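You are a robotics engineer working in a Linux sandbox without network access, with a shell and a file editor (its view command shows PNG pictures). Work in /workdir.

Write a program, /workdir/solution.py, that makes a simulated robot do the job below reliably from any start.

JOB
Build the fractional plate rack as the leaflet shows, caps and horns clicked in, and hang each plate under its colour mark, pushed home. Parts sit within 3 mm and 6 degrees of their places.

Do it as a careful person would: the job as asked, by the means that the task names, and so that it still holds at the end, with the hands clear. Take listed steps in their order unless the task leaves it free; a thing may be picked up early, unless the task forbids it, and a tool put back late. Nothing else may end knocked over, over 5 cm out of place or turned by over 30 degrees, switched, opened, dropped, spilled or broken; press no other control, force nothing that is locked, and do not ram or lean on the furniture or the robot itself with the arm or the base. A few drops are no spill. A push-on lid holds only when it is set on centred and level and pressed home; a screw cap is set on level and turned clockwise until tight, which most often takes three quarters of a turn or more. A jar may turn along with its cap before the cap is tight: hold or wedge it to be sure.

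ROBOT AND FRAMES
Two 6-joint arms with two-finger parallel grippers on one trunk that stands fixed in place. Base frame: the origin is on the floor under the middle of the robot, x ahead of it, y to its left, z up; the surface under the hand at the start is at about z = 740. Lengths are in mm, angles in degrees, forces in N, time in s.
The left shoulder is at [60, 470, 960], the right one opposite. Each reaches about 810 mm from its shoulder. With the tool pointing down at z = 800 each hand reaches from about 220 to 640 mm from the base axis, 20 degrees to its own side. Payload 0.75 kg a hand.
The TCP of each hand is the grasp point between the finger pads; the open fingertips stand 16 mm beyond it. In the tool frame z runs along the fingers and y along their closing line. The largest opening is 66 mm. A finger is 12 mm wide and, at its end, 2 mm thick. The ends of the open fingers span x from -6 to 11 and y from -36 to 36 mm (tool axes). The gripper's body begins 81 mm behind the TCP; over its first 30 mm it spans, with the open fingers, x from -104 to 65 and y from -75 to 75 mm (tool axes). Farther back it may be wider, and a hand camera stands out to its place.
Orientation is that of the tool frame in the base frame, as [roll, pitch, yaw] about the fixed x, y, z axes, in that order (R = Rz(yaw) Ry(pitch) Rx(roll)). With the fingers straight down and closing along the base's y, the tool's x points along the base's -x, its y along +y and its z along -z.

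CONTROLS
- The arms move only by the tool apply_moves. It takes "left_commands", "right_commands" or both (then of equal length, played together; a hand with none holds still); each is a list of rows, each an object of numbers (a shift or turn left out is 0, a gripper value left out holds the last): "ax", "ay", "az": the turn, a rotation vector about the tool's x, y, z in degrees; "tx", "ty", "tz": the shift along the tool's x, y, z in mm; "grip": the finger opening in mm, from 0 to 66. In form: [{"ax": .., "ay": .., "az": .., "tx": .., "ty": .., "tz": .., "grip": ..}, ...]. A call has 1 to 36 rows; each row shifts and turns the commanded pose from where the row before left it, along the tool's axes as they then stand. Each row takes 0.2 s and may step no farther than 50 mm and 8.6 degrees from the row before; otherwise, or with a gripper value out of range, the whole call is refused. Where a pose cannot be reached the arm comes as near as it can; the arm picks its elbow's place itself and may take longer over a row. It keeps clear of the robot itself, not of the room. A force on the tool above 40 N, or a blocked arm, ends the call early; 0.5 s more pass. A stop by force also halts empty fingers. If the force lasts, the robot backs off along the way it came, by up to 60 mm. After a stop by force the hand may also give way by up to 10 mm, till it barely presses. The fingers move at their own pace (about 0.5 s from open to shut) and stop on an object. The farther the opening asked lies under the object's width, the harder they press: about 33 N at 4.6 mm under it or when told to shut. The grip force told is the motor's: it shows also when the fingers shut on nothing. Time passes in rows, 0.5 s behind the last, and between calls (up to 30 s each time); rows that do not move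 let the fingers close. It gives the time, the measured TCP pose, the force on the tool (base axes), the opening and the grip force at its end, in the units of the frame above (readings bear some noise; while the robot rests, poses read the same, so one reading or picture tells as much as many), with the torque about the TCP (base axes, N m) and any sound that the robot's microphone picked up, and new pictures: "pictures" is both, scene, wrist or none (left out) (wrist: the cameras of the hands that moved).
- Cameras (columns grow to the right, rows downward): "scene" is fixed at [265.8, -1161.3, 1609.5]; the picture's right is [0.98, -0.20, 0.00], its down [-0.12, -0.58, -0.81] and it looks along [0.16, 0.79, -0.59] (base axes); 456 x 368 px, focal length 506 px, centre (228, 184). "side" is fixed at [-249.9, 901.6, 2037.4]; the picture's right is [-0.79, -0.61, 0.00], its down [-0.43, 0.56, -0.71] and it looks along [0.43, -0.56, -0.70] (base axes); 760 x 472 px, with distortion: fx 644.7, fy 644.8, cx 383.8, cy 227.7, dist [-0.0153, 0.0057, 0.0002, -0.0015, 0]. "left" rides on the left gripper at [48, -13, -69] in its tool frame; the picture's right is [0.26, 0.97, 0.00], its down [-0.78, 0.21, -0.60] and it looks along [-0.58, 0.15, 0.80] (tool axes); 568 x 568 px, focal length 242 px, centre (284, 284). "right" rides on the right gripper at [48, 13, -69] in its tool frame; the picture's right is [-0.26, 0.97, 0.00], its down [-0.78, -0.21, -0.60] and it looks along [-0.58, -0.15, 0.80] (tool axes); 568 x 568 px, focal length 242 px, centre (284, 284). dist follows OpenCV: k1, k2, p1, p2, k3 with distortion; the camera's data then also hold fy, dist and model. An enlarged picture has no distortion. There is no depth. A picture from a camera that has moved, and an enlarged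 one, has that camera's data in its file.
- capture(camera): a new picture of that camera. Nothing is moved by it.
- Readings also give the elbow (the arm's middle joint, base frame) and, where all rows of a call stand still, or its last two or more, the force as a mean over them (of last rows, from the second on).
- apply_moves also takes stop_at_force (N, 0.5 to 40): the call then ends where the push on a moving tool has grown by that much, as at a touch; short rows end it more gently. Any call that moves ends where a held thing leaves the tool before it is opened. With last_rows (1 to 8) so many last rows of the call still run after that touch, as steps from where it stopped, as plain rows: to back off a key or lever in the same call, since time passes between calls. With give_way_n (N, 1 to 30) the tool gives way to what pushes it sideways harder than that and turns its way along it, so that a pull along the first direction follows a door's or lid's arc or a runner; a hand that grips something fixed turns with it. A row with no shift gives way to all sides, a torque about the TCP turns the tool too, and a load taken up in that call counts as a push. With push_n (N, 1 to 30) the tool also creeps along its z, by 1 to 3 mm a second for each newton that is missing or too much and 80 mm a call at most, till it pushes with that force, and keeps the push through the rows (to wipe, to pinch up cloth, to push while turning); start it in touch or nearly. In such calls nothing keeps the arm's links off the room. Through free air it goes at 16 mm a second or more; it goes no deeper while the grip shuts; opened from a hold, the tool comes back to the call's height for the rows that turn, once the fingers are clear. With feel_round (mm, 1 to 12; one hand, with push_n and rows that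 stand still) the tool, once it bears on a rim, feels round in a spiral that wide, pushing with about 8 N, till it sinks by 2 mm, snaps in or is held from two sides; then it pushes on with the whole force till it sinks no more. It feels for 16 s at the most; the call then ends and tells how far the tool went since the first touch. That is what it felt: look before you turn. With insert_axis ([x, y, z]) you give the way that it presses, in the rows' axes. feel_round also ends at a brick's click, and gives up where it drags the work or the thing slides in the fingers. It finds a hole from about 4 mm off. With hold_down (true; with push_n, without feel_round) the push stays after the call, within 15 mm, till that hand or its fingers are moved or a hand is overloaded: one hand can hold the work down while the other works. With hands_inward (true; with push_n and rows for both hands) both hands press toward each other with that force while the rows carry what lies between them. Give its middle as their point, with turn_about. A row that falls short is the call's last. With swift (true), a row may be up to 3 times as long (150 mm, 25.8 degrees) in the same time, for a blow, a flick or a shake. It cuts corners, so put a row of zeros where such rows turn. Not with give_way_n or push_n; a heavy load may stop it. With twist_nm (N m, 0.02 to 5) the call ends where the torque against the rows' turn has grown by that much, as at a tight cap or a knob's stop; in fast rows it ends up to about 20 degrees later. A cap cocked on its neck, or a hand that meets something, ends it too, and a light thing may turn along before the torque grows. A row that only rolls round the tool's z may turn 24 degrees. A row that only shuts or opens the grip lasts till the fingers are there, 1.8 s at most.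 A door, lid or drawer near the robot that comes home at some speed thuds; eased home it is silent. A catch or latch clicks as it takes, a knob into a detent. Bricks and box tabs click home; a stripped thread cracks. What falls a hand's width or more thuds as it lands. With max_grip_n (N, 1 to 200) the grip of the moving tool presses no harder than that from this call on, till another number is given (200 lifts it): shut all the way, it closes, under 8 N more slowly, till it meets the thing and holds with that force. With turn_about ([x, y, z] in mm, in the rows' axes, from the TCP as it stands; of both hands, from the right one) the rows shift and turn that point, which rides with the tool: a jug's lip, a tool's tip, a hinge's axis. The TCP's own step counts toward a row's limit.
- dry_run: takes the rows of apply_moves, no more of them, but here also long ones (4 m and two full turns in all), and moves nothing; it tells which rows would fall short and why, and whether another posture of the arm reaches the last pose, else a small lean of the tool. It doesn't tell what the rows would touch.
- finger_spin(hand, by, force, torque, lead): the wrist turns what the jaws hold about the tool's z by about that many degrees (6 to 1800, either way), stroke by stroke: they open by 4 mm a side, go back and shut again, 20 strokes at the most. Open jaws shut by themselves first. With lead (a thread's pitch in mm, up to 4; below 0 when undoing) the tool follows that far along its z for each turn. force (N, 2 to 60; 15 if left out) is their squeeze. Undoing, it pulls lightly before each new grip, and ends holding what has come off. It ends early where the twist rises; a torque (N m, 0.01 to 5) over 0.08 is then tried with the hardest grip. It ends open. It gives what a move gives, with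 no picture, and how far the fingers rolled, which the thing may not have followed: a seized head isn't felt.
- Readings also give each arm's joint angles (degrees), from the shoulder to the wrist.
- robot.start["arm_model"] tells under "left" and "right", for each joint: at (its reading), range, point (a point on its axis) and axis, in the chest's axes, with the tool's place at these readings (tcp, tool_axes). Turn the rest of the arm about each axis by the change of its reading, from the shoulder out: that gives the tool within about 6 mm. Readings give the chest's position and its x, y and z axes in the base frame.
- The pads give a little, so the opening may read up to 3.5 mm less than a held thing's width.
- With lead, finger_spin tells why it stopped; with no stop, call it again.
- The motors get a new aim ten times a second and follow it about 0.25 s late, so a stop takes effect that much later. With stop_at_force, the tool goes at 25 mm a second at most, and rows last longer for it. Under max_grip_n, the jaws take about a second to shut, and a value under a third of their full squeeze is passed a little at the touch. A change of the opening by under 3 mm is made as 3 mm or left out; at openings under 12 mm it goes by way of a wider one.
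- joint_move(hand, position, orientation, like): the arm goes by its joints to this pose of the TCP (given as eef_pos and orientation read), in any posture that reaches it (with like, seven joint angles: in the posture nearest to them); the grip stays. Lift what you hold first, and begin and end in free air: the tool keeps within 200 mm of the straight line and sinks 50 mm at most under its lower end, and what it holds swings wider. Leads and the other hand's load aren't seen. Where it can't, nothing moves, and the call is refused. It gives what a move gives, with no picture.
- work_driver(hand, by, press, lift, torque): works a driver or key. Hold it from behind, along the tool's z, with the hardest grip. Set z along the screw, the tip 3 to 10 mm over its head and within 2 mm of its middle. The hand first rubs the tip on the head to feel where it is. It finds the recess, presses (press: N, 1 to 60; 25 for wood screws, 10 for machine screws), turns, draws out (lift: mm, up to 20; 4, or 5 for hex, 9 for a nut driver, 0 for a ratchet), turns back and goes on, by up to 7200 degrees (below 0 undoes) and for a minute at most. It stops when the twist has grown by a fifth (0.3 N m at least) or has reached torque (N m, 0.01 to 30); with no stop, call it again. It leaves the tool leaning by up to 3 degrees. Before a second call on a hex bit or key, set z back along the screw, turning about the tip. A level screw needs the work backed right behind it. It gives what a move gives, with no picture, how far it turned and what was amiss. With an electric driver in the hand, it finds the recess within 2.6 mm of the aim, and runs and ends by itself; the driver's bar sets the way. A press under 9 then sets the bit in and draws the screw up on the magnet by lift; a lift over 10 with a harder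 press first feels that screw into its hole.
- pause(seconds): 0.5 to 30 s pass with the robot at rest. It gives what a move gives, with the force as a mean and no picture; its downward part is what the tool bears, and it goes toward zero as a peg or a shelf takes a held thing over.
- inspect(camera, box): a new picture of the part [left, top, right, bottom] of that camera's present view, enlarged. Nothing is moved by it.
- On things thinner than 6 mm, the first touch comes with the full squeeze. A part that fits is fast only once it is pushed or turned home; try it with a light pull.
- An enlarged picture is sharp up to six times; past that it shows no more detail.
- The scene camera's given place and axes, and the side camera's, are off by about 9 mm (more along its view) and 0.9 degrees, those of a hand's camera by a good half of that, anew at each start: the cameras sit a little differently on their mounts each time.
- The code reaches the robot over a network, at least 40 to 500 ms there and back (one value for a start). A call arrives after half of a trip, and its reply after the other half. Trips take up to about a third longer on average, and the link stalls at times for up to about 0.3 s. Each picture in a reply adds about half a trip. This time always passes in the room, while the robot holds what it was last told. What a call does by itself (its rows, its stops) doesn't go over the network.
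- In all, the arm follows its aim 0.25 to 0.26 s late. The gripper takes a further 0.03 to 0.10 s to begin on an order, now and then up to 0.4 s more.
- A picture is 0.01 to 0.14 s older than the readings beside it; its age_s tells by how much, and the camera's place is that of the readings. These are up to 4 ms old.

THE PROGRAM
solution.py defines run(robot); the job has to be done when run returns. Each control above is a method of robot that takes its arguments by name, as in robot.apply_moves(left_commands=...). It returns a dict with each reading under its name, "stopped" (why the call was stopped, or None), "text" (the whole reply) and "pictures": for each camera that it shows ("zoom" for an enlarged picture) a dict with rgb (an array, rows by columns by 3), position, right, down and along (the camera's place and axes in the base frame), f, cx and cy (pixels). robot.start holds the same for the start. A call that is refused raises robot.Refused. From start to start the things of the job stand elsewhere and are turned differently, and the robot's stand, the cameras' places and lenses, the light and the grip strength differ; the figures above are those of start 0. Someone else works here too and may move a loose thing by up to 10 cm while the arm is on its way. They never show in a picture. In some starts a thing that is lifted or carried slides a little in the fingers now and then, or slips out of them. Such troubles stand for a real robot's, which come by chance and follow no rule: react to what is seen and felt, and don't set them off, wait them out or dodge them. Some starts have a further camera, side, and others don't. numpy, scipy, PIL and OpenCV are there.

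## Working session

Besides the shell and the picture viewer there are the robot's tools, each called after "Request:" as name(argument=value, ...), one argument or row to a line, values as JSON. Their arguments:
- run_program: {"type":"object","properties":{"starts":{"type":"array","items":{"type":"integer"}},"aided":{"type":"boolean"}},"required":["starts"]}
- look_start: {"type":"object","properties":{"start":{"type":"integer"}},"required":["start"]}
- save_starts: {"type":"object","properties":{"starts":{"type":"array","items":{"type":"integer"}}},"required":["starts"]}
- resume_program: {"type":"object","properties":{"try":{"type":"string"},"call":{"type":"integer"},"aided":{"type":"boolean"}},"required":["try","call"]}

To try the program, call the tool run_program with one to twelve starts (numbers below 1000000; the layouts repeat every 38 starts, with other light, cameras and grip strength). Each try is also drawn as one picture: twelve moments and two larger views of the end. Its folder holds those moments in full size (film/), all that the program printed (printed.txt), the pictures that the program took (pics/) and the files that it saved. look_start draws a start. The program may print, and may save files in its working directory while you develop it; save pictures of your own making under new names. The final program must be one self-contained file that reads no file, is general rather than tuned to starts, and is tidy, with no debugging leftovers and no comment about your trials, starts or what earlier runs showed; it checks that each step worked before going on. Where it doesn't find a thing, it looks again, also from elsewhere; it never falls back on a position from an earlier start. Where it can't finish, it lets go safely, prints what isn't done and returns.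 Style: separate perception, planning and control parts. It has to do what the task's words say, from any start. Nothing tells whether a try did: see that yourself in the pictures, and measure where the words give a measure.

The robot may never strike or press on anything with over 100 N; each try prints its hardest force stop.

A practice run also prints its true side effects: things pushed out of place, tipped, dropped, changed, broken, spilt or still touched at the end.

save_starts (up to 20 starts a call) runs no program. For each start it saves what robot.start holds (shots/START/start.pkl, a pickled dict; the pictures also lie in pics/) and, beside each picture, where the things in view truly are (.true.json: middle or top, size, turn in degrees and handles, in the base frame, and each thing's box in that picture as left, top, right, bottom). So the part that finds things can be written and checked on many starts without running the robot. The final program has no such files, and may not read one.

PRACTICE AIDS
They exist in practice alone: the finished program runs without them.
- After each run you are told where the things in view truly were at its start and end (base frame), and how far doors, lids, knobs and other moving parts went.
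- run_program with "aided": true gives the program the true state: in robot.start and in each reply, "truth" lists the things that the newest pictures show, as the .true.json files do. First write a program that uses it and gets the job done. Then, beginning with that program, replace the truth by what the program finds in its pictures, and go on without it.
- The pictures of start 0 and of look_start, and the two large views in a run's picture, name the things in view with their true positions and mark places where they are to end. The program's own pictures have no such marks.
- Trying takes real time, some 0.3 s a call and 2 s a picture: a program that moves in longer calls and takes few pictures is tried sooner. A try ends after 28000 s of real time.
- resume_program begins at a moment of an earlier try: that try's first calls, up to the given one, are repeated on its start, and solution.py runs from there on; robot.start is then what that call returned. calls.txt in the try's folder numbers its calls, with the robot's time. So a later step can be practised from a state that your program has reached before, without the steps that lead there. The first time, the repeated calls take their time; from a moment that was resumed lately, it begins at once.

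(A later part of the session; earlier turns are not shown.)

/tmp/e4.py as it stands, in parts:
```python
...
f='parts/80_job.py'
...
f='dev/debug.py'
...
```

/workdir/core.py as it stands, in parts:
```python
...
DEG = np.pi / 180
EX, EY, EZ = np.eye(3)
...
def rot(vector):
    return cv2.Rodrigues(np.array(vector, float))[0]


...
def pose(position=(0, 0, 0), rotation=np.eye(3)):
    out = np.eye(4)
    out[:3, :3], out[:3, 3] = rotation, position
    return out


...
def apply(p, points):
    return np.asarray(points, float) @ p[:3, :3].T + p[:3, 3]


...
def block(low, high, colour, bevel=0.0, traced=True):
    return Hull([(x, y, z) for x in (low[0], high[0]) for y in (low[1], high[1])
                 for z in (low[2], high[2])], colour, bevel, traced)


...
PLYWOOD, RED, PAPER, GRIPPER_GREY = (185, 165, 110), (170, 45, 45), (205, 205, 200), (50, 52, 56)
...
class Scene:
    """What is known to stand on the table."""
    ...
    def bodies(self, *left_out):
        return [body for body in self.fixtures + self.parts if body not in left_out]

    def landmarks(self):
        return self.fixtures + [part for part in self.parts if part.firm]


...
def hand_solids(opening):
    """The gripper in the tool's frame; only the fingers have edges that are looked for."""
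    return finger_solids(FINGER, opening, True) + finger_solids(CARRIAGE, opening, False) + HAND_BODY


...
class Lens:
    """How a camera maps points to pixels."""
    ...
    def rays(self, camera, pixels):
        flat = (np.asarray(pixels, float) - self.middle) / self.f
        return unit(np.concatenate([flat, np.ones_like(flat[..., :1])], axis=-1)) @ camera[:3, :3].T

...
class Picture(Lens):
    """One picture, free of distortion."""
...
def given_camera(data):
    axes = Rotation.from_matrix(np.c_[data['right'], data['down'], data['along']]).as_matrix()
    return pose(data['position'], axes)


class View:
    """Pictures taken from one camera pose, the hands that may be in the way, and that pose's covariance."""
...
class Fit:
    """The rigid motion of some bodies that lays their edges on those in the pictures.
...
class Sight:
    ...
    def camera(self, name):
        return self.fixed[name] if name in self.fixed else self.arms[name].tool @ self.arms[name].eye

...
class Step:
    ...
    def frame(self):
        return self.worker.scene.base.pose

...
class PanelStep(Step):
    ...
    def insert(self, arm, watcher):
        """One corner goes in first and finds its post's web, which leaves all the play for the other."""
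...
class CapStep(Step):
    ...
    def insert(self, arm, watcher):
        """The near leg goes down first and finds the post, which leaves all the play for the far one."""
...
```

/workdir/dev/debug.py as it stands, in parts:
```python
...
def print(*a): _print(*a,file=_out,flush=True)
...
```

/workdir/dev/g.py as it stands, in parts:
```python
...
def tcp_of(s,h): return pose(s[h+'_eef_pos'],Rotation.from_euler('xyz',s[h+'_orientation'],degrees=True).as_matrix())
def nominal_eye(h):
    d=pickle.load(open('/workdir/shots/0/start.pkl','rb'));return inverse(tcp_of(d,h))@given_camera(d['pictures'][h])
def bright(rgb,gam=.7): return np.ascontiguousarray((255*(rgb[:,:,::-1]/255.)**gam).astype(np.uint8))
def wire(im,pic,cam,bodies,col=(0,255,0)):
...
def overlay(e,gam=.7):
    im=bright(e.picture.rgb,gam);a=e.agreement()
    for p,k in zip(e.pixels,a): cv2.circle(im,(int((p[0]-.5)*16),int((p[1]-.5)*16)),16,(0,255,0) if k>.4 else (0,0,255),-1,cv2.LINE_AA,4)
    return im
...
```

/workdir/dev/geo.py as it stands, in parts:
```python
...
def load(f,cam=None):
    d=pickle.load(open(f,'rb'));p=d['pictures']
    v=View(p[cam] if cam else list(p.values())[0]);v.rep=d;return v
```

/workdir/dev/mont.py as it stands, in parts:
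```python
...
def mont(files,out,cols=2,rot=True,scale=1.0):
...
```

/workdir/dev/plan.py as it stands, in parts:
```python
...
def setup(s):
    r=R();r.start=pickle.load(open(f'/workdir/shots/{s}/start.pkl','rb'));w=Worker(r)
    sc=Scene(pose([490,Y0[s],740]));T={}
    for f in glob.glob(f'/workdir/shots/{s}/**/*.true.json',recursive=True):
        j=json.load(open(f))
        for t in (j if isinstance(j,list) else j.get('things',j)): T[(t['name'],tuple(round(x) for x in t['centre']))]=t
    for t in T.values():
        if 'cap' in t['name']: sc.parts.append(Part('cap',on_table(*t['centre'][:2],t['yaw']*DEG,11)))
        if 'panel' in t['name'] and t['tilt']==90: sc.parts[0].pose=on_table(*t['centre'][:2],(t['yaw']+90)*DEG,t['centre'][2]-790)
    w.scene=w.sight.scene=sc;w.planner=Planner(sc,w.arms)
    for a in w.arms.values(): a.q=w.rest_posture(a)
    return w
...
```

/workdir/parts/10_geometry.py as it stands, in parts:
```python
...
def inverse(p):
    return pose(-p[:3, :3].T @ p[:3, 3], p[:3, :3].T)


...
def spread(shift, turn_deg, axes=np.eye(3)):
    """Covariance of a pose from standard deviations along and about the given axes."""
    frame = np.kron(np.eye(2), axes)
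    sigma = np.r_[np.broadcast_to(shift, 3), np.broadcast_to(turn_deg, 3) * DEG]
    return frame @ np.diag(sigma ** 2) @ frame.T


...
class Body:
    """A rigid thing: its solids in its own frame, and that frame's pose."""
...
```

```bash
cd /workdir && cat dev/mont.py && cat > tmp/n1.py <<'E'
import sys;sys.path.insert(0,'dev')
from g import *
import json,os
ims=[]
for s in [0,1,2,3,9,10,14,19,20,25,31,37]:
    d=pickle.load(open(f'shots/{s}/start.pkl','rb'))
    n='side' if 'side' in d['pictures'] else 'scene'
    im=bright(d['pictures'][n]['rgb'],.8)
    im=cv2.resize(im,(570,354));cv2.putText(im,f'{s} {n}',(5,20),0,.7,(0,0,255),2);ims.append(im)
cv2.imwrite('tmp/n1.jpg',np.vstack([np.hstack(ims[i:i+3]) for i in range(0,12,3)]))
E
./py tmp/n1.py
```

```text
import sys,cv2,numpy as np
def mont(files,out,cols=2,rot=True,scale=1.0):
    ims=[]
    for f in files:
        im=cv2.imread(f) if isinstance(f,str) else f
        if rot and im.shape[0]==im.shape[1]: im=im[::-1,::-1]
        ims.append(im)
    H=max(i.shape[0] for i in ims);W=max(i.shape[1] for i in ims)
    rows=(len(ims)+cols-1)//cols
    o=np.zeros((rows*H,cols*W,3),np.uint8)
    for k,i in enumerate(ims): o[k//cols*H:k//cols*H+i.shape[0],k%cols*W:k%cols*W+i.shape[1]]=i
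    if scale!=1: o=cv2.resize(o,None,fx=scale,fy=scale,interpolation=cv2.INTER_AREA if scale<1 else cv2.INTER_CUBIC)
    cv2.imwrite(out,o)
if __name__=='__main__':
    mont(sys.argv[3:],sys.argv[1],int(sys.argv[2]))
```

View /workdir/tmp/n1.jpg

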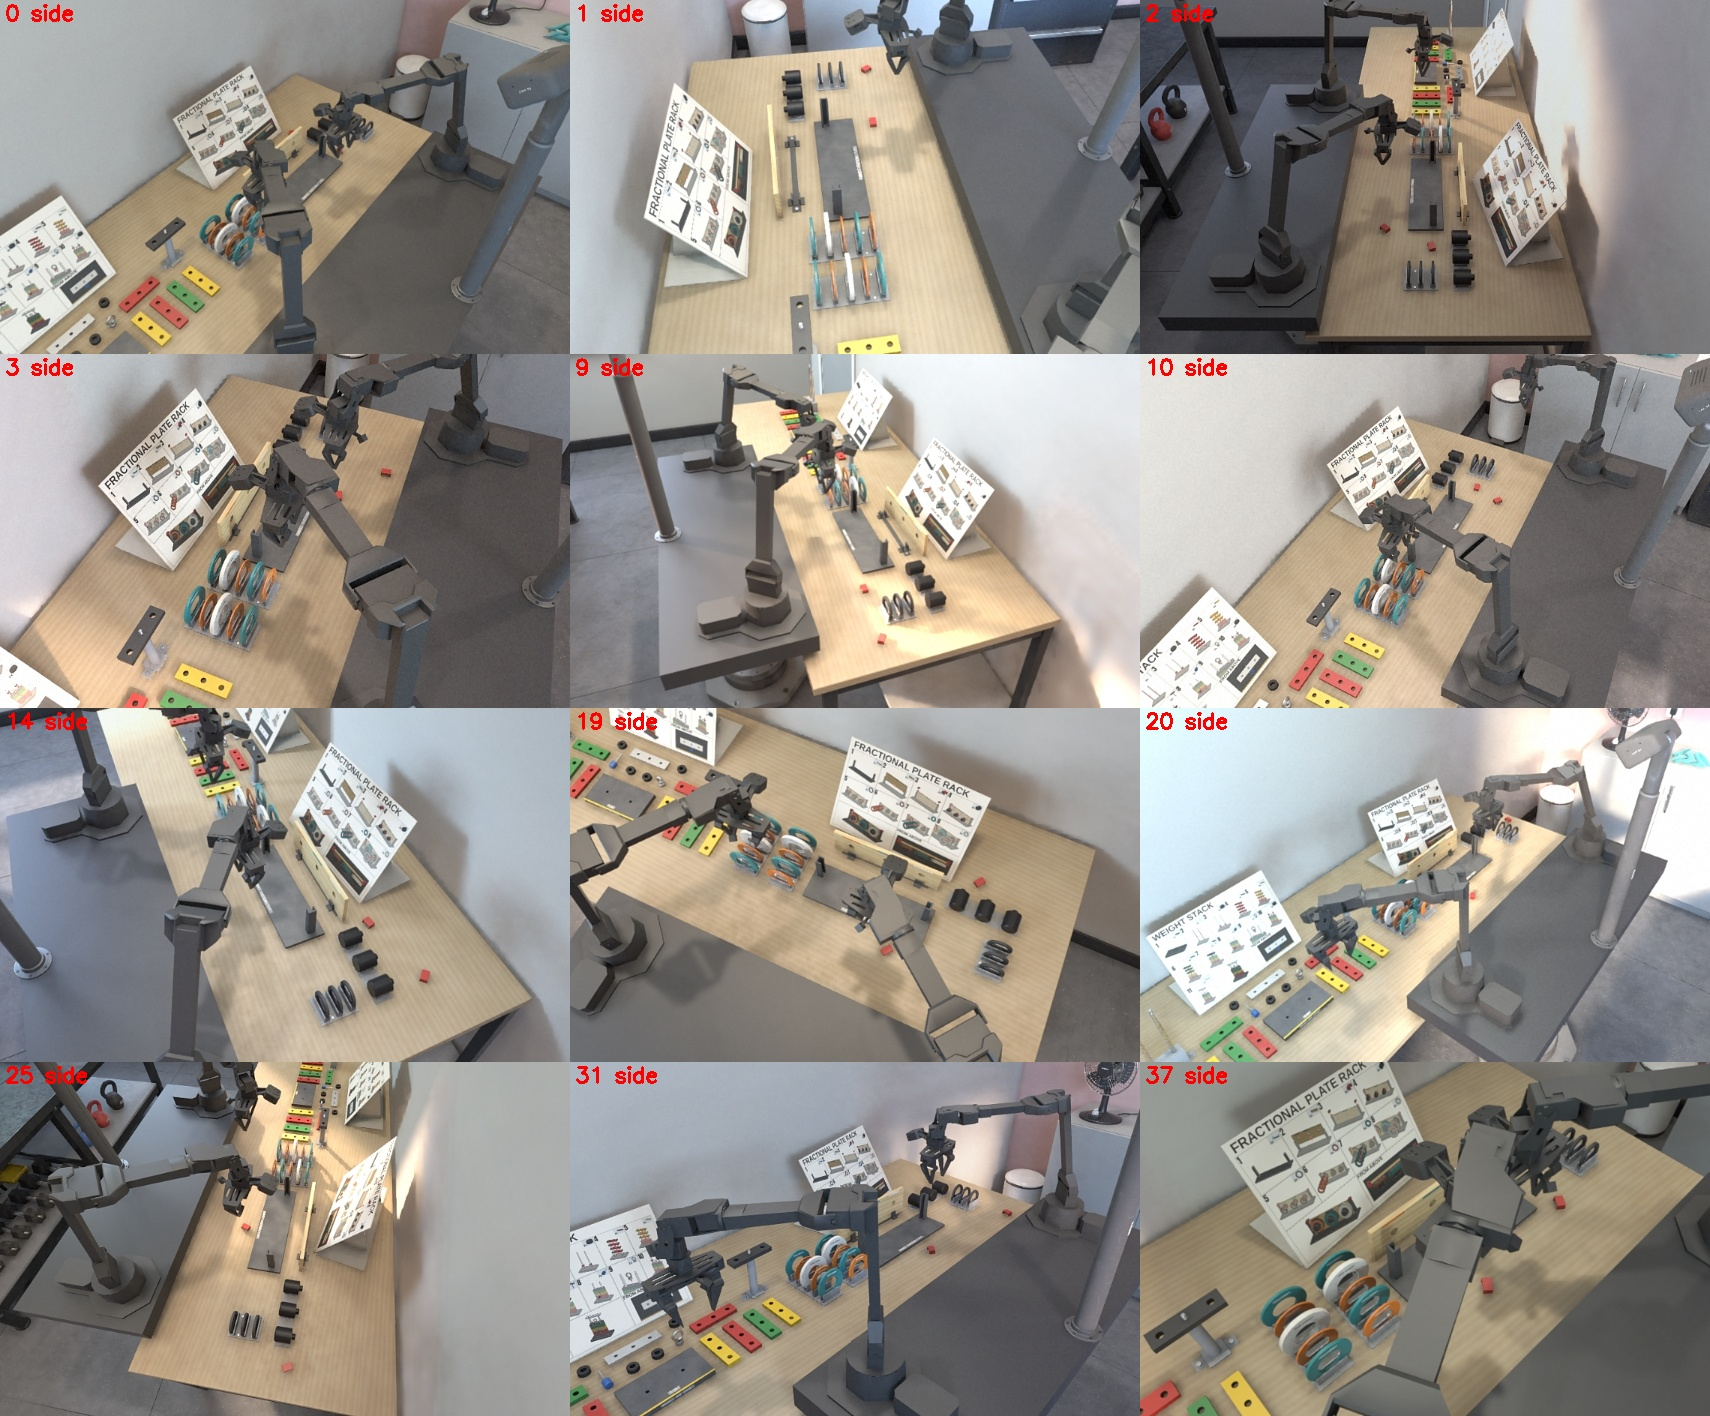

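```bash
cd /workdir && cat > tmp/n2.py <<'E'
import sys;sys.path.insert(0,'dev')
from g import *
obs={ # start: y0, pixel (montage cell coords) of bar ends and foot
0:(-120,[(183,221),(150,246),(171,261)]),3:(-70,[(158,611-354),(125,658-354),(156,668-354)]),10:(30,[(1335-1140,593-354),(1313-1140,619-354),(1330-1140,632-354)]),31:(-120,[(767-570,1245-1062),(731-570,1260-1062),(755-570,1293-1062)]),37:(-120,[(1220-1140,1298-1062),(1152-1140,1333-1062),(1212-1140,1355-1062)])}
for k in range(3):
    A=np.zeros((3,3));b=np.zeros(3);R=[]
    for s,(y0,px) in obs.items():
        d=pickle.load(open(f'shots/{s}/start.pkl','rb'))['pictures']['side'];L=Lens(d);c=given_camera(d)
        r=L.rays(c,np.array(px[k])*L.size/[570,354]);o=c[:3,3]-[490,y0,740];M=np.eye(3)-np.outer(r,r);A+=M;b+=M@o;R.append((M,o))
    p=np.linalg.solve(A,b);print(p,[np.linalg.norm(M@(p-o)).round() for M,o in R])
E
./py tmp/n2.py; grep -n "436\|443 \|446 " runs/031_start2/calls.txt | head; grep -a "^\[43[5-9]\|^\[44[0-6]" runs/031_start2/log.txt | cut -c1-220
```

```text
[ 94.8  471.56 160.15] [np.float64(12.0), np.float64(13.0), np.float64(8.0), np.float64(12.0), np.float64(9.0)]
[104.04 585.37 159.84] [np.float64(18.0), np.float64(10.0), np.float64(9.0), np.float64(13.0), np.float64(9.0)]
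[ 93.23 539.81  26.86] [np.float64(10.0), np.float64(8.0), np.float64(6.0), np.float64(11.0), np.float64(10.0)]
228:228 436.9 s apply_moves
436:436 838.6 s apply_moves
443:443 848.7 s apply_moves
446:446 853.3 s apply_moves
[435 828s]    bear right q0.66/2324 [-0.2 -0.6  0.1  0.   0.2 -0.1]
[435 828s]    guesses 118@-23.6,67 119@-24.1,67 121@-24.6,67 118@-25.2,67 -93@-37.5,67 -112@-41.3,66 -112@-51.2,67 -117@-53.0,67 -234@-62.6,67
[435 828s]    meas orange q0.80/404 d[ 3.4 -0.1  0.1 -0.  -0.6 -0.2] sd[0.7 0.5 0.5] at [-24.6 112.   66.9] r[-9.1 -0.6 -0.3] err [-0.6 -0.   0.9] yaw -90.0 tilt 91 
[435 828s] === STEP 12 orange plate 4
[435 828s]  grasp orange 0.5 left w4.0 q[  5  39  88 -40  68 -59] z[-0.  -0.6 -0.8] q[-43  40  70  -4  66  53] z[-0.  -0.2 -1. ]
[436 839s]   l move 362 err [-2.5 -0.5 -3.7 -0.7  0.6  0.1] dq[ 19  38  47 -60  13  37] F[-10.1  -0.4   2.1] g22.1
[437 839s]    bear left q0.70/1054 [-0.3  0.2  0.9 -0.   0.2 -0. ]
[438 841s]   l move 32 err [ 3.   1.8  2.8 -0.  -0.7  0.1] dq[ 20 -14 -38 -11  -4  24] F[-10.   -0.4   5.6] g22.1
[439 843s]   l move 1 err [ 2.1  1.3  3.6 -0.1 -0.5  0.2] dq[ 19 -31 -17 -22   2   9] F[1.4 3.2 8.6] g22.1
[440 845s]   l move 1 err [ 2.2  1.2  2.7 -0.  -0.9  0.1] dq[ 16 -32   1 -24 -32  48] F[ 1.8  2.6 11.5] g22.1
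[441 846s]   l move 1 err [ 1.2  1.1  3.4 -0.1 -0.5  0.1] dq[ 17 -34  -5 -15   9  18] F[-2.2  2.7 12.6] g22.1
[442 846s]    bear left q0.70/1001 [-0.1  0.1  0.2 -0.1  0.1 -0. ]
[443 849s]   l move 7 err [10.1  8.  14.5 -0.  -2.6  1.2] dq[  92 -141  -62  -54  -40   38] F[12.2  4.6 11.1] g22.1
[444 850s]   l move 0 err [ 9.8  8.2 15.2 -0.1 -2.5  1.2] dq[  97 -152  -54  -57  -34   35] F[ 8.   7.2 28.6] g22.1
[445 852s]   l move 0 err [ 9.8  8.3 15.3 -0.2 -2.6  1.2] dq[ 101 -152  -52  -69  -31   52] F[-1.6  7.8 35.3] g22.1
[446 853s]    TEXT stopped in row 3 (left hand): the force on the tool passed its limit at 40 N (the readings are from after the stop); the commanded pose is now the measured one
```

View /workdir/runs/031_start2/pics/442_left.png

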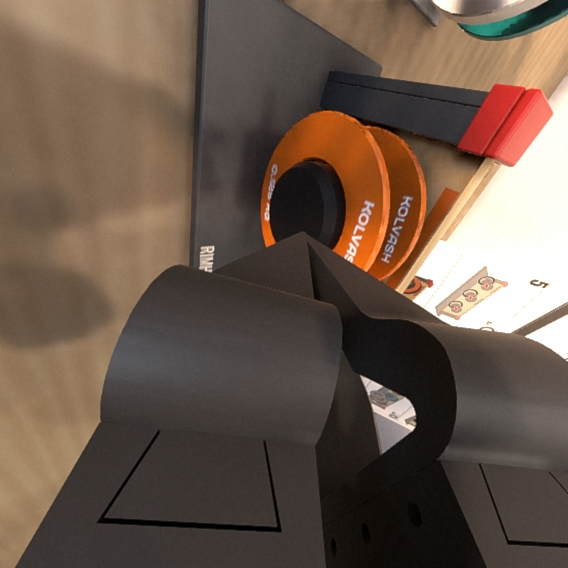

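```bash
cd /workdir && cat > tmp/n3.py <<'E'
import sys;sys.path.insert(0,'dev')
from g import *
Y0={**{s:-120 for s in (0,1,4,9,16,25,31,33,37)},**{s:-70 for s in (3,19,20,23,27,32)},**{s:30 for s in (10,14,28,30)}}
ims=[]
for s in [int(a) for a in sys.argv[1:]]:
    d=pickle.load(open(f'shots/{s}/start.pkl','rb'))
    sc=Scene(pose([490,Y0.get(s,-20),740]))
    row=[]
    for n in ('side','scene'):
        if n not in d['pictures']: continue
        p=Picture(d['pictures'][n]);im=bright(p.rgb,.8)
        wire(im,p,given_camera(d['pictures'][n]),[b for b in sc.fixtures if b.kind in('leaflet','base','neighbours')])
        im=cv2.resize(im,(int(im.shape[1]*400/im.shape[0]),400));cv2.putText(im,f'{s} {n}',(5,20),0,.7,(0,0,255),2);row.append(im)
    ims.append(np.hstack(row))
mont(ims,'tmp/n1.jpg',2,False)
E
./py tmp/n3.py 6 9 34 4 1 19 8 26
```

```text
(no output)
```

View /workdir/tmp/n1.jpg

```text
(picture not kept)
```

```bash
cd /workdir && cat > tmp/n4.py <<'E'
import sys;sys.path.insert(0,'dev')
from g import *
Y0={**{s:-120 for s in (0,1,4,9,16,25,31,33,37)},**{s:-70 for s in (3,19,20,23,27,32)},**{s:30 for s in (10,14,28,30)}}
def views(s):
    d=pickle.load(open(f'shots/{s}/start.pkl','rb'));sc=Scene(pose([490,Y0.get(s,-20),740]));V={}
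    hands=[Body('hand',hand_solids(66),tcp_of(d,h)) for h in ('left','right')]
    for n,data in d['pictures'].items():
        cam=given_camera(data);p=Picture(data)
        doubt=spread([6,6,10],.7,cam[:3,:3]) if n in('side','scene') else spread(10,3)
        v=View(cam,[p],hands,doubt);f=Fit([v],sc.landmarks(),cam[:3,3],doubt,sc.bodies(*sc.landmarks()))
        if f.good: V[n]=View(inverse(f.motion)@cam,[p],hands,doubt)
    return sc,V
if __name__=='__main__':
    sc,V=views(34)
    S=np.array([(402,23),(517,149),(433,229),(357,109)])*472/400
    C=(np.array([(718,666),(661,516),(735,562),(811,686)])-[644,400])*368/400
    for a,b in zip(S,C):
        A=np.zeros((3,3));r0=np.zeros(3);R=[]
        for n,p in (('side',a),('scene',b)):
            r=V[n].pictures[0].rays(V[n].camera,p);o=V[n].camera[:3,3]-sc.frame[:3,3];M=np.eye(3)-np.outer(r,r);A+=M;r0+=M@o;R.append((M,o))
        p=np.linalg.solve(A,r0);print(p,[np.linalg.norm(M@(p-o)).round() for M,o in R])
E
./py tmp/n4.py; sed -n 1,267p parts/10_geometry.py | grep -n "^class\|^def \|    def " ; grep -n -A22 "^class Hull" parts/10_geometry.py; grep -n -A8 "^def block" parts/10_geometry.py
```

```text
[323.33 294.26 283.86] [np.float64(19.0), np.float64(19.0)]
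[ 367.49 -177.42  270.12] [np.float64(3.0), np.float64(3.0)]
[ 226.49 -208.72   30.46] [np.float64(15.0), np.float64(15.0)]
[176.13 241.48  43.25] [np.float64(7.0), np.float64(7.0)]
26:def unit(v):
31:def rot(vector):
35:def rotvec(matrix):
39:def pose(position=(0, 0, 0), rotation=np.eye(3)):
45:def inverse(p):
49:def apply(p, points):
53:def shifted(p, shift):
57:def backed(tool, distance):
61:def motion(twist, centre):
67:def difference(goal, now):
72:def moved(p, twist):
76:def spread(shift, turn_deg, axes=np.eye(3)):
83:def pose_slopes(function, at, step=1e-5):
89:def sigmas(shift, turn_deg):
93:def cube(middle, size):
98:def thinned(points, pitch):
102:class Belief:
105:    def __init__(self, mean, sigma):
108:    def fade(self, part, kept, sigma):
116:    def observe(self, slopes, miss, noise):
122:class Hull:
125:    def __init__(self, corners, colour, bevel=0.0, traced=True):
141:    def outline(self, eye, pitch):
157:    def entry(self, eye, rays):
166:    def depth(self, points):
170:    def skin(self, pitch):
177:def block(low, high, colour, bevel=0.0, traced=True):
182:class Turned:
188:    def __init__(self, profile, cores, colour, axis=(0, 0), traced=True):
201:    def outline(self, eye, pitch):
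227:    def entry(self, eye, rays):
243:    def depth(self, points):
249:    def skin(self, pitch):
256:class Body:
259:    def __init__(self, kind, solids, where):
262:    def at(self, where):
266:    def position(self):
122:class Hull:
123-    """A convex solid whose edges are rounded by `bevel`."""
124-
125-    def __init__(self, corners, colour, bevel=0.0, traced=True):
126-        self.corners = np.array(corners, float)
127-        self.colour, self.bevel, self.traced = colour, bevel, traced
128-        hull = ConvexHull(self.corners)
129-        normals = hull.equations[:, :3]
130-        edges = sorted((*sorted(set(hull.simplices[a]) & set(hull.simplices[b])), a, b)
131-                       for a in range(len(normals)) for b in hull.neighbors[a]
132-                       if a < b and normals[a] @ normals[b] < 0.995)
133-        first, last, left, right = np.array(edges).T
134-        self.faces = np.stack([normals[left], normals[right]], axis=1)
135-        inset = bevel * self.faces.sum(1) / (1 + (normals[left] * normals[right]).sum(1))[:, None]
136-        self.start, self.span = self.corners[first] - inset, self.corners[last] - self.corners[first]
137-        self.planes, self.triangles = np.unique(hull.equations.round(4), axis=0), self.corners[hull.simplices]
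138-        self.centre = (self.corners.min(0) + self.corners.max(0)) / 2
139-        self.radius = np.linalg.norm(self.corners - self.centre, axis=1).max()
140-
141-    def outline(self, eye, pitch):
142-        """Edge points that face the eye, their tangents, and outward normals on the silhouette."""
143-        facing = np.einsum('efk,ek->ef', self.faces, eye - self.start) > 0
144-        length = np.linalg.norm(self.span, axis=1)
177:def block(low, high, colour, bevel=0.0, traced=True):
178-    return Hull([(x, y, z) for x in (low[0], high[0]) for y in (low[1], high[1])
179-                 for z in (low[2], high[2])], colour, bevel, traced)
180-
181-
182-class Turned:
183-    """A solid of revolution about a line along x, from a closed profile of (x, radius) corners.
184-
185-    `cores` are the tubes (from x, to x, inner radius, outer radius) that stand for its volume.
```

```bash
cd /workdir && cat > tmp/n5.py <<'E'
import sys;sys.path[:0]=['dev','tmp']
from n4 import *
def leaf(W,H): return [block([0,-W/2,0],[2,W/2,H],PAPER)]
ims=[]
for s in (34,4,6,19,1,26):
    sc,V=views(s);vs=list(V.values());best=None
    def fit(W,H,P,pr): 
        b=Body('leaflet',leaf(W,H),P);return Fit(vs,[b],apply(P,[0,0,H/2]),pr,sc.bodies(sc.fixtures[-1]))
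    fs=[fit(450,320,sc.frame@pose([185,y,5],rot(yaw*DEG*EZ)@rot(30*DEG*EY)),spread([20,20,10],[.3,3,4])) for y in (-20,20,60,100) for yaw in (-6,0,6)]
    f=max(fs,key=lambda f:f.score);P=f.pose
    res=[]
    for W in range(420,490,10):
        for H in range(280,350,10):
            g=fit(W,H,P,spread([8,8,8],[.1,2,2]));res.append((g.score,W,H,g))
    res.sort(key=lambda r:-r[0]);g=res[0][3];K=inverse(sc.frame)@g.pose
    print(s,list(V),[(round(r[0]),r[1],r[2]) for r in res[:4]],g.quality,K[:3,3],Rotation.from_matrix(K[:3,:3]).as_euler('xyz',degrees=True),flush=True)
    ims.append(np.hstack([cv2.resize(overlay(e),(int(e.picture.size[0]*400/e.picture.size[1]),400)) for e in g.edges]))
mont(ims,'tmp/n1.jpg',1,False)
E
time ./py tmp/n5.py
```

```text
34 ['scene', 'right', 'left', 'side'] [(393, 420, 300), (354, 420, 310), (337, 420, 280), (334, 420, 320)] 0.894880444367868 [187.65   6.37   6.02] [ 0.26 30.57  8.45]
4 ['scene', 'right', 'left', 'side'] [(367, 420, 330), (367, 420, 300), (363, 420, 320), (360, 420, 340)] 0.7928560349187297 [198.45  12.28 -19.47] [-0.22 30.19  2.9 ]
6 ['scene', 'right', 'side'] [(267, 420, 300), (261, 420, 310), (256, 430, 300), (251, 430, 310)] 0.925149630324771 [179.57  83.42   9.26] [-0.51 30.37 -2.89]
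19 ['scene', 'right', 'left', 'side'] [(389, 420, 300), (371, 420, 310), (367, 420, 340), (352, 420, 330)] 0.9204913835839807 [153.21  11.97   6.7 ] [-0.42 30.43 -4.33]
1 ['scene', 'right', 'side'] [(336, 420, 300), (316, 420, 310), (288, 420, 280), (285, 450, 300)] 0.9320818284653328 [226.89 112.4    6.32] [-0.32 30.28 -1.68]
26 ['scene', 'right', 'left', 'side'] [(401, 420, 300), (370, 420, 310), (355, 420, 280), (336, 420, 340)] 0.8592904337727887 [ 185.57 -104.28    7.42] [-0.07 30.25 11.29]
real	0m40.814s
user	0m37.988s
sys	0m0.702s
```

View /workdir/tmp/n1.jpg

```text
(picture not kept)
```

```bash
cd /workdir && dev/lg 31 104 150 20 | cut -c1-210; echo; dev/lg 31 183 206 20 | cut -c1-210
```

```text
104 r move 36 err [-1.3 -0. -0.1 0.4 0.3 -0.2] F[-7.7 -1.2 3.] g65.5
106 r move 35 err [-0.5 0.1 -1.6 0.1 0.3 -0.] F[-8. -0.8 3.7] g65.5
107 r grip 0 -> 46.9 32.4N
108 r move 58 err [-0.6 -0.1 -2.5 -0. 0.5 0.2] F[1.1 0.5 -5.9] g46.9
108 carry 3.0 right w47.4 q[42 30 97 -22 41 52] z[0.3 0. -0.9]
109 l move 616 err [-1.5 -0.4 -1.6 -0.4 0.4 -0.3] F[6.8 -0.8 2.7] g65.5
110 r move 256 err [-1.4 -0.3 -1.5 -0.3 -0.1 0.1] F[1.2 0.7 3.] g46.9
111 l move 566 err [-1.2 1.3 -11.2 1.4 -0.2 -0.2] F[0.3 7.4 0.5] g65.5
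114 r move 14 err [-0.4 0.3 -0.8 -0.2 -0.1 -0.2] F[-7.2 -5.8 0.9] g46.9
114 touch plan left [-65.1 27.3 14.7] [0.2 -0.5 -0.9] [-0.7 0.6 -0.5] q [-51 51 72 -22 27 3]
115 l move 271 err [-0.5 3.5 -6.8 1.1 0.5 0.1] F[-6.7 8.8 2.8] g0.0
117 l move 12 err [-1.5 0.2 -2.5 0.2 0.1 -0.3] F[-3.2 4.5 2.7] g0.0
118 l move 3 err [-0.7 -0.7 -0.5 -0.1 0. -0.1] F[-6.6 6.2 3.5] g0.0
119 l touch 14 err [1.5 -0. 1.5 -0.2 -0. 0.1] F[-8. 8.4 5.6] g0.0
120 l push 18 moved [1. -0.9 -0.4 -0.2 0. 0.2] F[-0.5 -0.6 21.6] g0.0
121 r touch 6 err [-10.1 2.9 -4. -0.5 1.3 0.1] F[-17.5 -9. 3.2] g46.9
122 r touch 0 err [-9.9 2.7 -4.3 -0.5 1.4 0.2] F[-1.1 4.5 -1.8] g46.9
123 r touch 1 err [-9.8 3. -3.9 -0.3 1.3 -0.2] F[-10. -2.2 7.9] g46.9
124 r touch 2 err [-9.9 2.6 -5.4 -0.5 1.5 0.4] F[-0.4 5.9 -3.1] g46.9
125 r touch 0 err [-9.7 3. -5.5 -0.5 1.4 0.] F[-7.6 -1.3 4.7] g46.9
126 l push 0 moved [-0.1 0.1 0.4 0.1 0.1 -0.1] F[-2.4 2.6 0.6] g0.0
127 l move 27 err [0.5 0.3 -3. -0.1 0.1 0.] F[9.2 -8.9 -5.1] g0.0
128 r move 19 err [-0.9 0.4 -3.2 -0.2 0.2 -0.1] F[7.2 6.8 -5.7] g46.9
the horn under the white mark: the horn has caught on its way in
130 rack q0.80/901 d[0.1 -0. -0. 0. -0. 0.] at [0. 0. 0.] [0. 0. 0.] 
130 carry 3.0 right w47.4 q[42 30 97 -22 41 51] z[0.3 -0. -0.9]
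131 l move 550 err [-1.4 -0.1 -0.9 -0.5 0.1 -0.1] F[5.5 -0.3 1.6] g0.0
132 r move 10 err [0.3 -0.3 -0. 0.1 0.1 -0.1] F[6.8 7.3 -4.3] g46.9
133 l move 566 err [-1.2 1.9 -11. 1.3 -0.3 0.] F[0. 10.9 -0.7] g65.6
136 r move 14 err [0. -0.4 -0.4 -0.1 0.1 -0.1] F[-7.2 -6.5 1.2] g46.9
136 touch plan left [-65.1 27.3 14.7] [0.2 -0.5 -0.9] [-0.7 0.6 -0.5] q [-51 51 72 -22 27 3]
137 l move 274 err [2.2 4.3 -6.3 0.8 0.7 0.2] F[-7.4 8.1 3.8] g0.0
139 l move 9 err [2. 0.8 0.3 0.3 0.1 0.1] F[1.7 -1.9 3.8] g0.0
140 l move 3 err [-0.5 0.7 -0.3 -0.1 -0.3 0.] F[1.8 -1.4 4.1] g0.0
141 l touch 15 err [-0.8 -0.3 1.2 -0.1 -0. 0.1] F[-7. 8.8 7.3] g0.0
142 l push 18 moved [0.4 -0.4 -0.5 -0.3 -0.1 0.3] F[5.5 -6.1 23.5] g0.0
143 r touch 13 err [-1.7 0.5 -0.6 0. 0. 0.] F[-7.8 -6.4 0.6] g46.9
144 r push 17 moved [1.3 -0.3 0.6 0.2 -0.1 -0.2] F[-5.3 1.7 -5.6] g46.9
145 r push 21 moved [0. 0.1 0.2 0.1 0. -0.2] F[-6.8 2. -6.5] g46.9
146 TEXT heard: snap, pop
146 r push 25 moved [1.4 -0.5 0.3 0. -0.1 0.2] F[-7. -0.3 -7.7] g46.9
147 TEXT heard: snap
147 r push 0 moved [-0.5 -0.2 -0.1 -0. 0.1 -0.1] F[0.9 1.2 -3.3] g46.9
148 l push 0 moved [0.1 -0.1 0.5 -0.1 -0.1 0.1] F[3.1 -2.8 0.2] g0.0
149 l move 25 err [-1. 1.1 -4.4 0.5 0. 0.1] F[-1.1 0.2 -4.9] g0.0

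183 r move 352 err [-3. 0.6 -1. 0.6 0.4 -0.2] F[6. 0.8 2.] g55.1
184 l move 193 err [0. 4.2 -5.9 0.9 0.5 0.3] F[0.1 2.4 2.1] g46.2
185 r move 402 err [-1. 0.9 -7.2 -1.1 0.2 0.] F[-4.6 -8.3 -1.8] g66.0
188 l move 14 err [1.8 -1.3 2. -0.3 -0.2 0.] F[-3.5 8.6 2.4] g46.2
189 l move 3 err [0.4 0.6 -0.5 -0. 0.1 -0.2] F[-4.3 7.5 2.1] g46.2
189 touch plan right [2.7 137. 115.4] [0.2 0.7 -0.7] [-0.7 -0.4 -0.6] q [45 52 55 36 39 -24]
190 r move 203 err [-0. -3. -10.7 -1.2 0.9 0.] F[-11.9 -10.4 1.7] g0.0
192 r move 4 err [2.2 0.3 0.8 -0. -0.2 -0.3] F[2. 2.1 3.9] g0.0
193 r move 3 err [-0.6 -0. -0.6 0.3 -0. 0.] F[1. 0.1 3.7] g0.0
194 r touch 13 err [-1.2 0.8 2.7 0.2 0. -0.1] F[-3.3 -5.2 3.9] g0.0
195 r push 18 moved [-0.2 0.9 0. 0.2 0.3 -0.3] F[3.7 3.1 23.1] g0.0
196 l touch 7 err [-11.5 -6. -2.4 0. 0.2 -1.1] F[-11.2 10.8 3.8] g46.2
197 l touch 1 err [-11.6 -7.4 -3. 0. 0.3 -1.3] F[-8.3 6.9 2.5] g46.2
198 l touch 0 err [-11.6 -7.6 -3.2 0.3 0.3 -1.4] F[-7.5 3.7 1.6] g46.2
199 l touch 1 err [-11.8 -6.8 -3.1 0.1 0.5 -1.] F[-7. 10.2 3.6] g46.2
200 l touch 1 err [-11.7 -6.5 -2.5 0.3 0.4 -1.3] F[-9.2 8.8 3.4] g46.2
201 r push 0 moved [0.3 -0.1 0.1 0. 0.1 -0.2] F[-2.4 -1.7 0.2] g0.0
202 r move 23 err [-1.1 -0.4 -5.2 -0. 0.4 -0.1] F[-0.8 0.8 -5.8] g0.0
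203 l move 17 err [-1.2 -0.3 -1.6 0.3 -0. -0.2] F[4.8 -8.9 -1.8] g46.2
the horn under the orange mark: the horn has caught on its way in
205 rack q0.79/857 d[0.7 0.7 -0. -0. -0. 0.1] at [0.7 0.7 -0.] [-0. -0. 0.1] 
205 carry 1.1 left w47.4 q[-65 46 89 81 50 51] z[0.9 -0. -0.5]
206 r move 547 err [-2. 0.8 -0.2 0.5 0.2 -0.] F[6.2 1.6 1.8] g0.0
```

```bash
cd /workdir && dev/lg 31 194 216 103 | cut -c1-210; echo; dev/lg 31 232 252 10 | cut -c1-210; echo; dev/lg 31 120 150 101 | cut -c1-210
```

```text
194 r move 72 err [-0.8 0. 0.9 0.1 0.2 0.1] F[6. 4.1 -3.8] g55.0
194 carry 1.1 left w47.4 q[-64 48 87 84 54 56] z[0.9 -0. -0.5]
195 r move 351 err [-3.3 0.1 -0.9 0.8 0.2 -0.1] F[6. 0.9 2.1] g55.0
196 l move 193 err [0.9 2.5 -4.4 0.6 0.2 0.5] F[-1.4 3.5 2.1] g46.4
197 r move 407 err [1. -0.5 -5.5 -1.2 -0.1 -0.1] F[-4.1 -7.5 0.] g66.0
200 l move 12 err [1.1 -0.5 -0.8 -0.2 -0. -0.] F[-0.9 1.7 0.1] g46.4
200 touch plan right [2.8 107.4 115.1] [0. 0.7 -0.7] [-0.7 -0.5 -0.5] q [39 52 55 45 50 -29]
201 r move 189 err [-0.2 -1.9 -7.9 -1.1 0.2 -0.1] F[-12.2 -9.7 1.] g0.0
203 r move 6 err [0.7 1.2 0.9 0.2 0. 0.1] F[1.1 1.2 3.2] g0.0
204 r touch 15 err [1.5 -0. 2.4 0.1 0.1 -0.2] F[1.2 0.8 4.4] g0.0
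205 r push 18 moved [-0.4 -0. -0.5 0.2 0.4 0.1] F[-7.6 -6.4 21.9] g0.0
206 l touch 7 err [-12. -8.4 0.1 -0.1 0.5 -1.2] F[-11.5 10.3 4.8] g46.4
207 l touch 1 err [-12.1 -9.7 -0.2 -0. 0.4 -1.4] F[-6.5 5.6 2.8] g46.4
208 l touch 1 err [-12.2 -10. -0.7 0. 0.3 -1.6] F[-6.4 0.8 2.7] g46.4
209 l touch 2 err [-12.1 -7.9 -1.3 0. 0.5 -1.1] F[-9.3 8.6 3.9] g46.4
210 l touch 1 err [-12.1 -8.2 -1.8 0.2 0.4 -1.4] F[-10.6 8.2 3.4] g46.4
211 r push 0 moved [-0.2 0. 0.4 0.1 0.2 -0.1] F[-4.1 -1.9 -0.3] g0.0
212 r move 25 err [-0.1 -0.5 -3.5 -0.1 0.5 -0.1] F[1. 0.6 -4.2] g0.0
213 l move 16 err [-0.4 -0.7 -1. 0.2 0.1 -0.1] F[4.2 -9.2 -1.2] g46.4
the horn under the orange mark: the horn has caught on its way in
215 rack q0.75/976 d[0.6 0.9 -0. 0. -0. 0.1] at [0. 0. 0.] [0. 0. 0.] 
215 carry 1.1 left w47.4 q[-64 47 87 84 53 57] z[0.9 -0. -0.5]
216 r move 524 err [-2.7 0.2 0.1 0.6 -0.1 -0.2] F[6. 1. 1.7] g0.0

234 l move 11 err [-0.2 -1.4 -1.1 0.1 0.1 -0.3] F[-4. 8.8 2.6] g46.7
235 l move 2 err [0.1 0.3 -1.1 0.1 0.1 -0.2] F[-3.3 8.1 2.] g46.7
236 l move 1 err [-0.3 1.3 -0.6 0.2 -0.1 0.3] F[-4.2 8.6 2.] g46.7
237 l move 2 err [0.3 0.1 1. 0.2 -0.3 0.] F[-4.2 7.4 2.5] g46.7
237 touch plan right [3.3 -13.4 115.1] [0. 0.7 -0.7] [-0.7 -0.5 -0.5] q [37 50 59 48 50 -28]
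238 r move 182 err [-0.2 -2.1 -8.2 -1. 0.7 -0.3] F[-12.7 -9.1 0.4] g0.0
240 r move 6 err [0.7 0.3 0.3 0.2 -0. 0.] F[0.8 0.9 2.8] g0.0
241 r touch 13 err [0.6 -0.1 3.5 0.3 -0.1 0.] F[-10.5 -8.8 4.3] g0.0
242 r push 18 moved [0.5 -0.2 -0.3 0.2 0.2 -0.2] F[5.6 4.2 22.1] g0.0
243 l touch 7 err [-11.9 -6.5 -2.5 0.1 0.1 -0.9] F[-11.3 12.2 4.8] g46.7
244 l touch 2 err [-12. -8.9 -2.6 0.2 0.4 -1.4] F[-6.3 5.2 0.3] g46.7
245 l touch 0 err [-12. -9.1 -2.7 0.2 0.3 -1.6] F[-4.7 -1.7 1.9] g46.7
246 l touch 2 err [-12.2 -7.5 -2.5 0. 0.5 -1.] F[-10.2 12. 4.2] g46.7
247 l touch 1 err [-11.9 -8.2 -2.1 -0.1 0.4 -1.2] F[-7.8 5.1 2.8] g46.7
248 r push 0 moved [-0.9 0.2 0.3 0.1 0.2 0.4] F[-1.4 -0.7 0.2] g0.0
249 r move 23 err [-1.3 -1. -5.2 -0.3 0.1 0.4] F[-0.7 -1.5 -5.] g0.0
250 l move 16 err [-0.7 -0.1 -2.6 0.2 0.3 -0.] F[5.1 -9.7 -1.4] g46.7
the horn under the teal mark: the horn has caught on its way in
252 rack q0.74/1209 d[-0.1 0.2 -0. 0. -0. -0.2] at [0.5 -0.8 0.] [-0. 0. 0.3] 
252 carry 1.1 left w47.4 q[-66 49 84 83 53 58] z[0.9 -0. -0.5]

120 l push 18 moved [0.6 -0.3 -0.4 -0.1 0.2 0.4] F[0.2 1. 22.7] g0.0
121 r touch 13 err [-0.8 0.9 0.3 -0.1 -0.1 -0.1] F[-8.1 -4.5 0.9] g47.0
122 r push 17 moved [0.4 0.3 0.4 -0. 0.2 -0.1] F[-9.8 -0.7 -7.5] g47.0
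123 r push 21 moved [-0.2 -0.1 0.2 -0. 0.2 -0.1] F[-13. -1.1 -8.5] g47.0
124 r push 25 moved [0.1 -0.2 0.4 -0. 0.2 -0.2] F[-9.9 -1.2 -9.] g47.0
125 TEXT heard: snap, pop
125 r push 29 moved [1.8 -0.4 1.3 -0.3 -0. 0.2] F[-12.9 -4.9 -5.1] g47.0
126 r push 0 moved [-0. 0.3 1.6 -0.4 0.2 -0.] F[-9.2 -7.7 0.] g47.0
127 l push 0 moved [-0.1 -0.1 0.5 0.1 -0. 0.2] F[2.7 -3.2 -0.4] g0.0
128 l move 23 err [-2.7 1.9 -6.4 0.7 0.3 -0.4] F[6.9 -9.4 -6.5] g0.0
130 rack q0.72/975 d[-0.4 4. 0. 0. -0. 0.2] at [-0.4 4. 0.] [0. -0. 0.2] 
131 r grip 55.4 -> 54.8 0.1N
132 r move 71 err [-0.6 0.5 -0.9 -0.3 0. 0.] F[7.2 5.6 -3.4] g54.8
133 l move 143 err [-0.2 2.2 -5.5 0.3 0. -0.3] F[-7.1 7.7 1.7] g65.9
135 guesses 123@-32.6,68 122@-33.0,68 121@-33.4,68
135 meas horn q0.89/312 d[-0.2 -3.2 -0.3 0. -0.6 0.2] at [-32.6 -111.2 68.] r[-0.4 -0.6 0.4] 
the horn under the white mark: the horn is not in its seat
137 rack q0.85/795 d[-0.1 -3.6 -0. 0. -0. -0.] at [-0.5 0.4 0.] [0. -0. 0.1] 
141 guesses 70@-32.0,67 70@-32.1,67 70@-32.2,67
141 meas horn q0.86/198 d[0.5 -0.3 -1. 0. -0.3 0.2] at [-32. -112. 67.3] r[-0.4 -0.3 0.3] 
142 l move 117 err [-0.9 1.1 -5.4 0.5 -0. -0.2] F[-0.5 7.7 3.] g65.9
144 guesses 122@-32.2,68 122@-32.7,68 119@-33.2,68
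144 meas horn q0.87/332 d[0.3 -0. -0.7 0. -0.6 0.2] at [-32.2 -111.7 67.6] r[-0.4 -0.7 0.3] 
144 === REVIEW 3
145 l move 314 err [-0.4 1.5 -1.2 0.3 0. -0.1] F[5.2 -8.8 2.] g65.9
146 r move 208 err [0. -1.5 -1.8 -0.4 -0. 0.2] F[0.2 -0.4 -4.3] g65.9
148 guesses -1@-0.9,114 0@-0.9,119 0@-0.9,124
148 meas cap q0.00/0 d[0. 0. 0. 0. 0. 0.] at [-0.9 167.4 118.5] r[0. -0. 0.1] err [-0.9 0.4 0.] yaw 91.0 tilt 0 BAD
148 === STEP 1 the left cap
150 rack q0.82/483 d[0.7 0.2 -0. 0. -0. -0.1] at [0.1 0.6 0.] [0. -0. 0.] 
```

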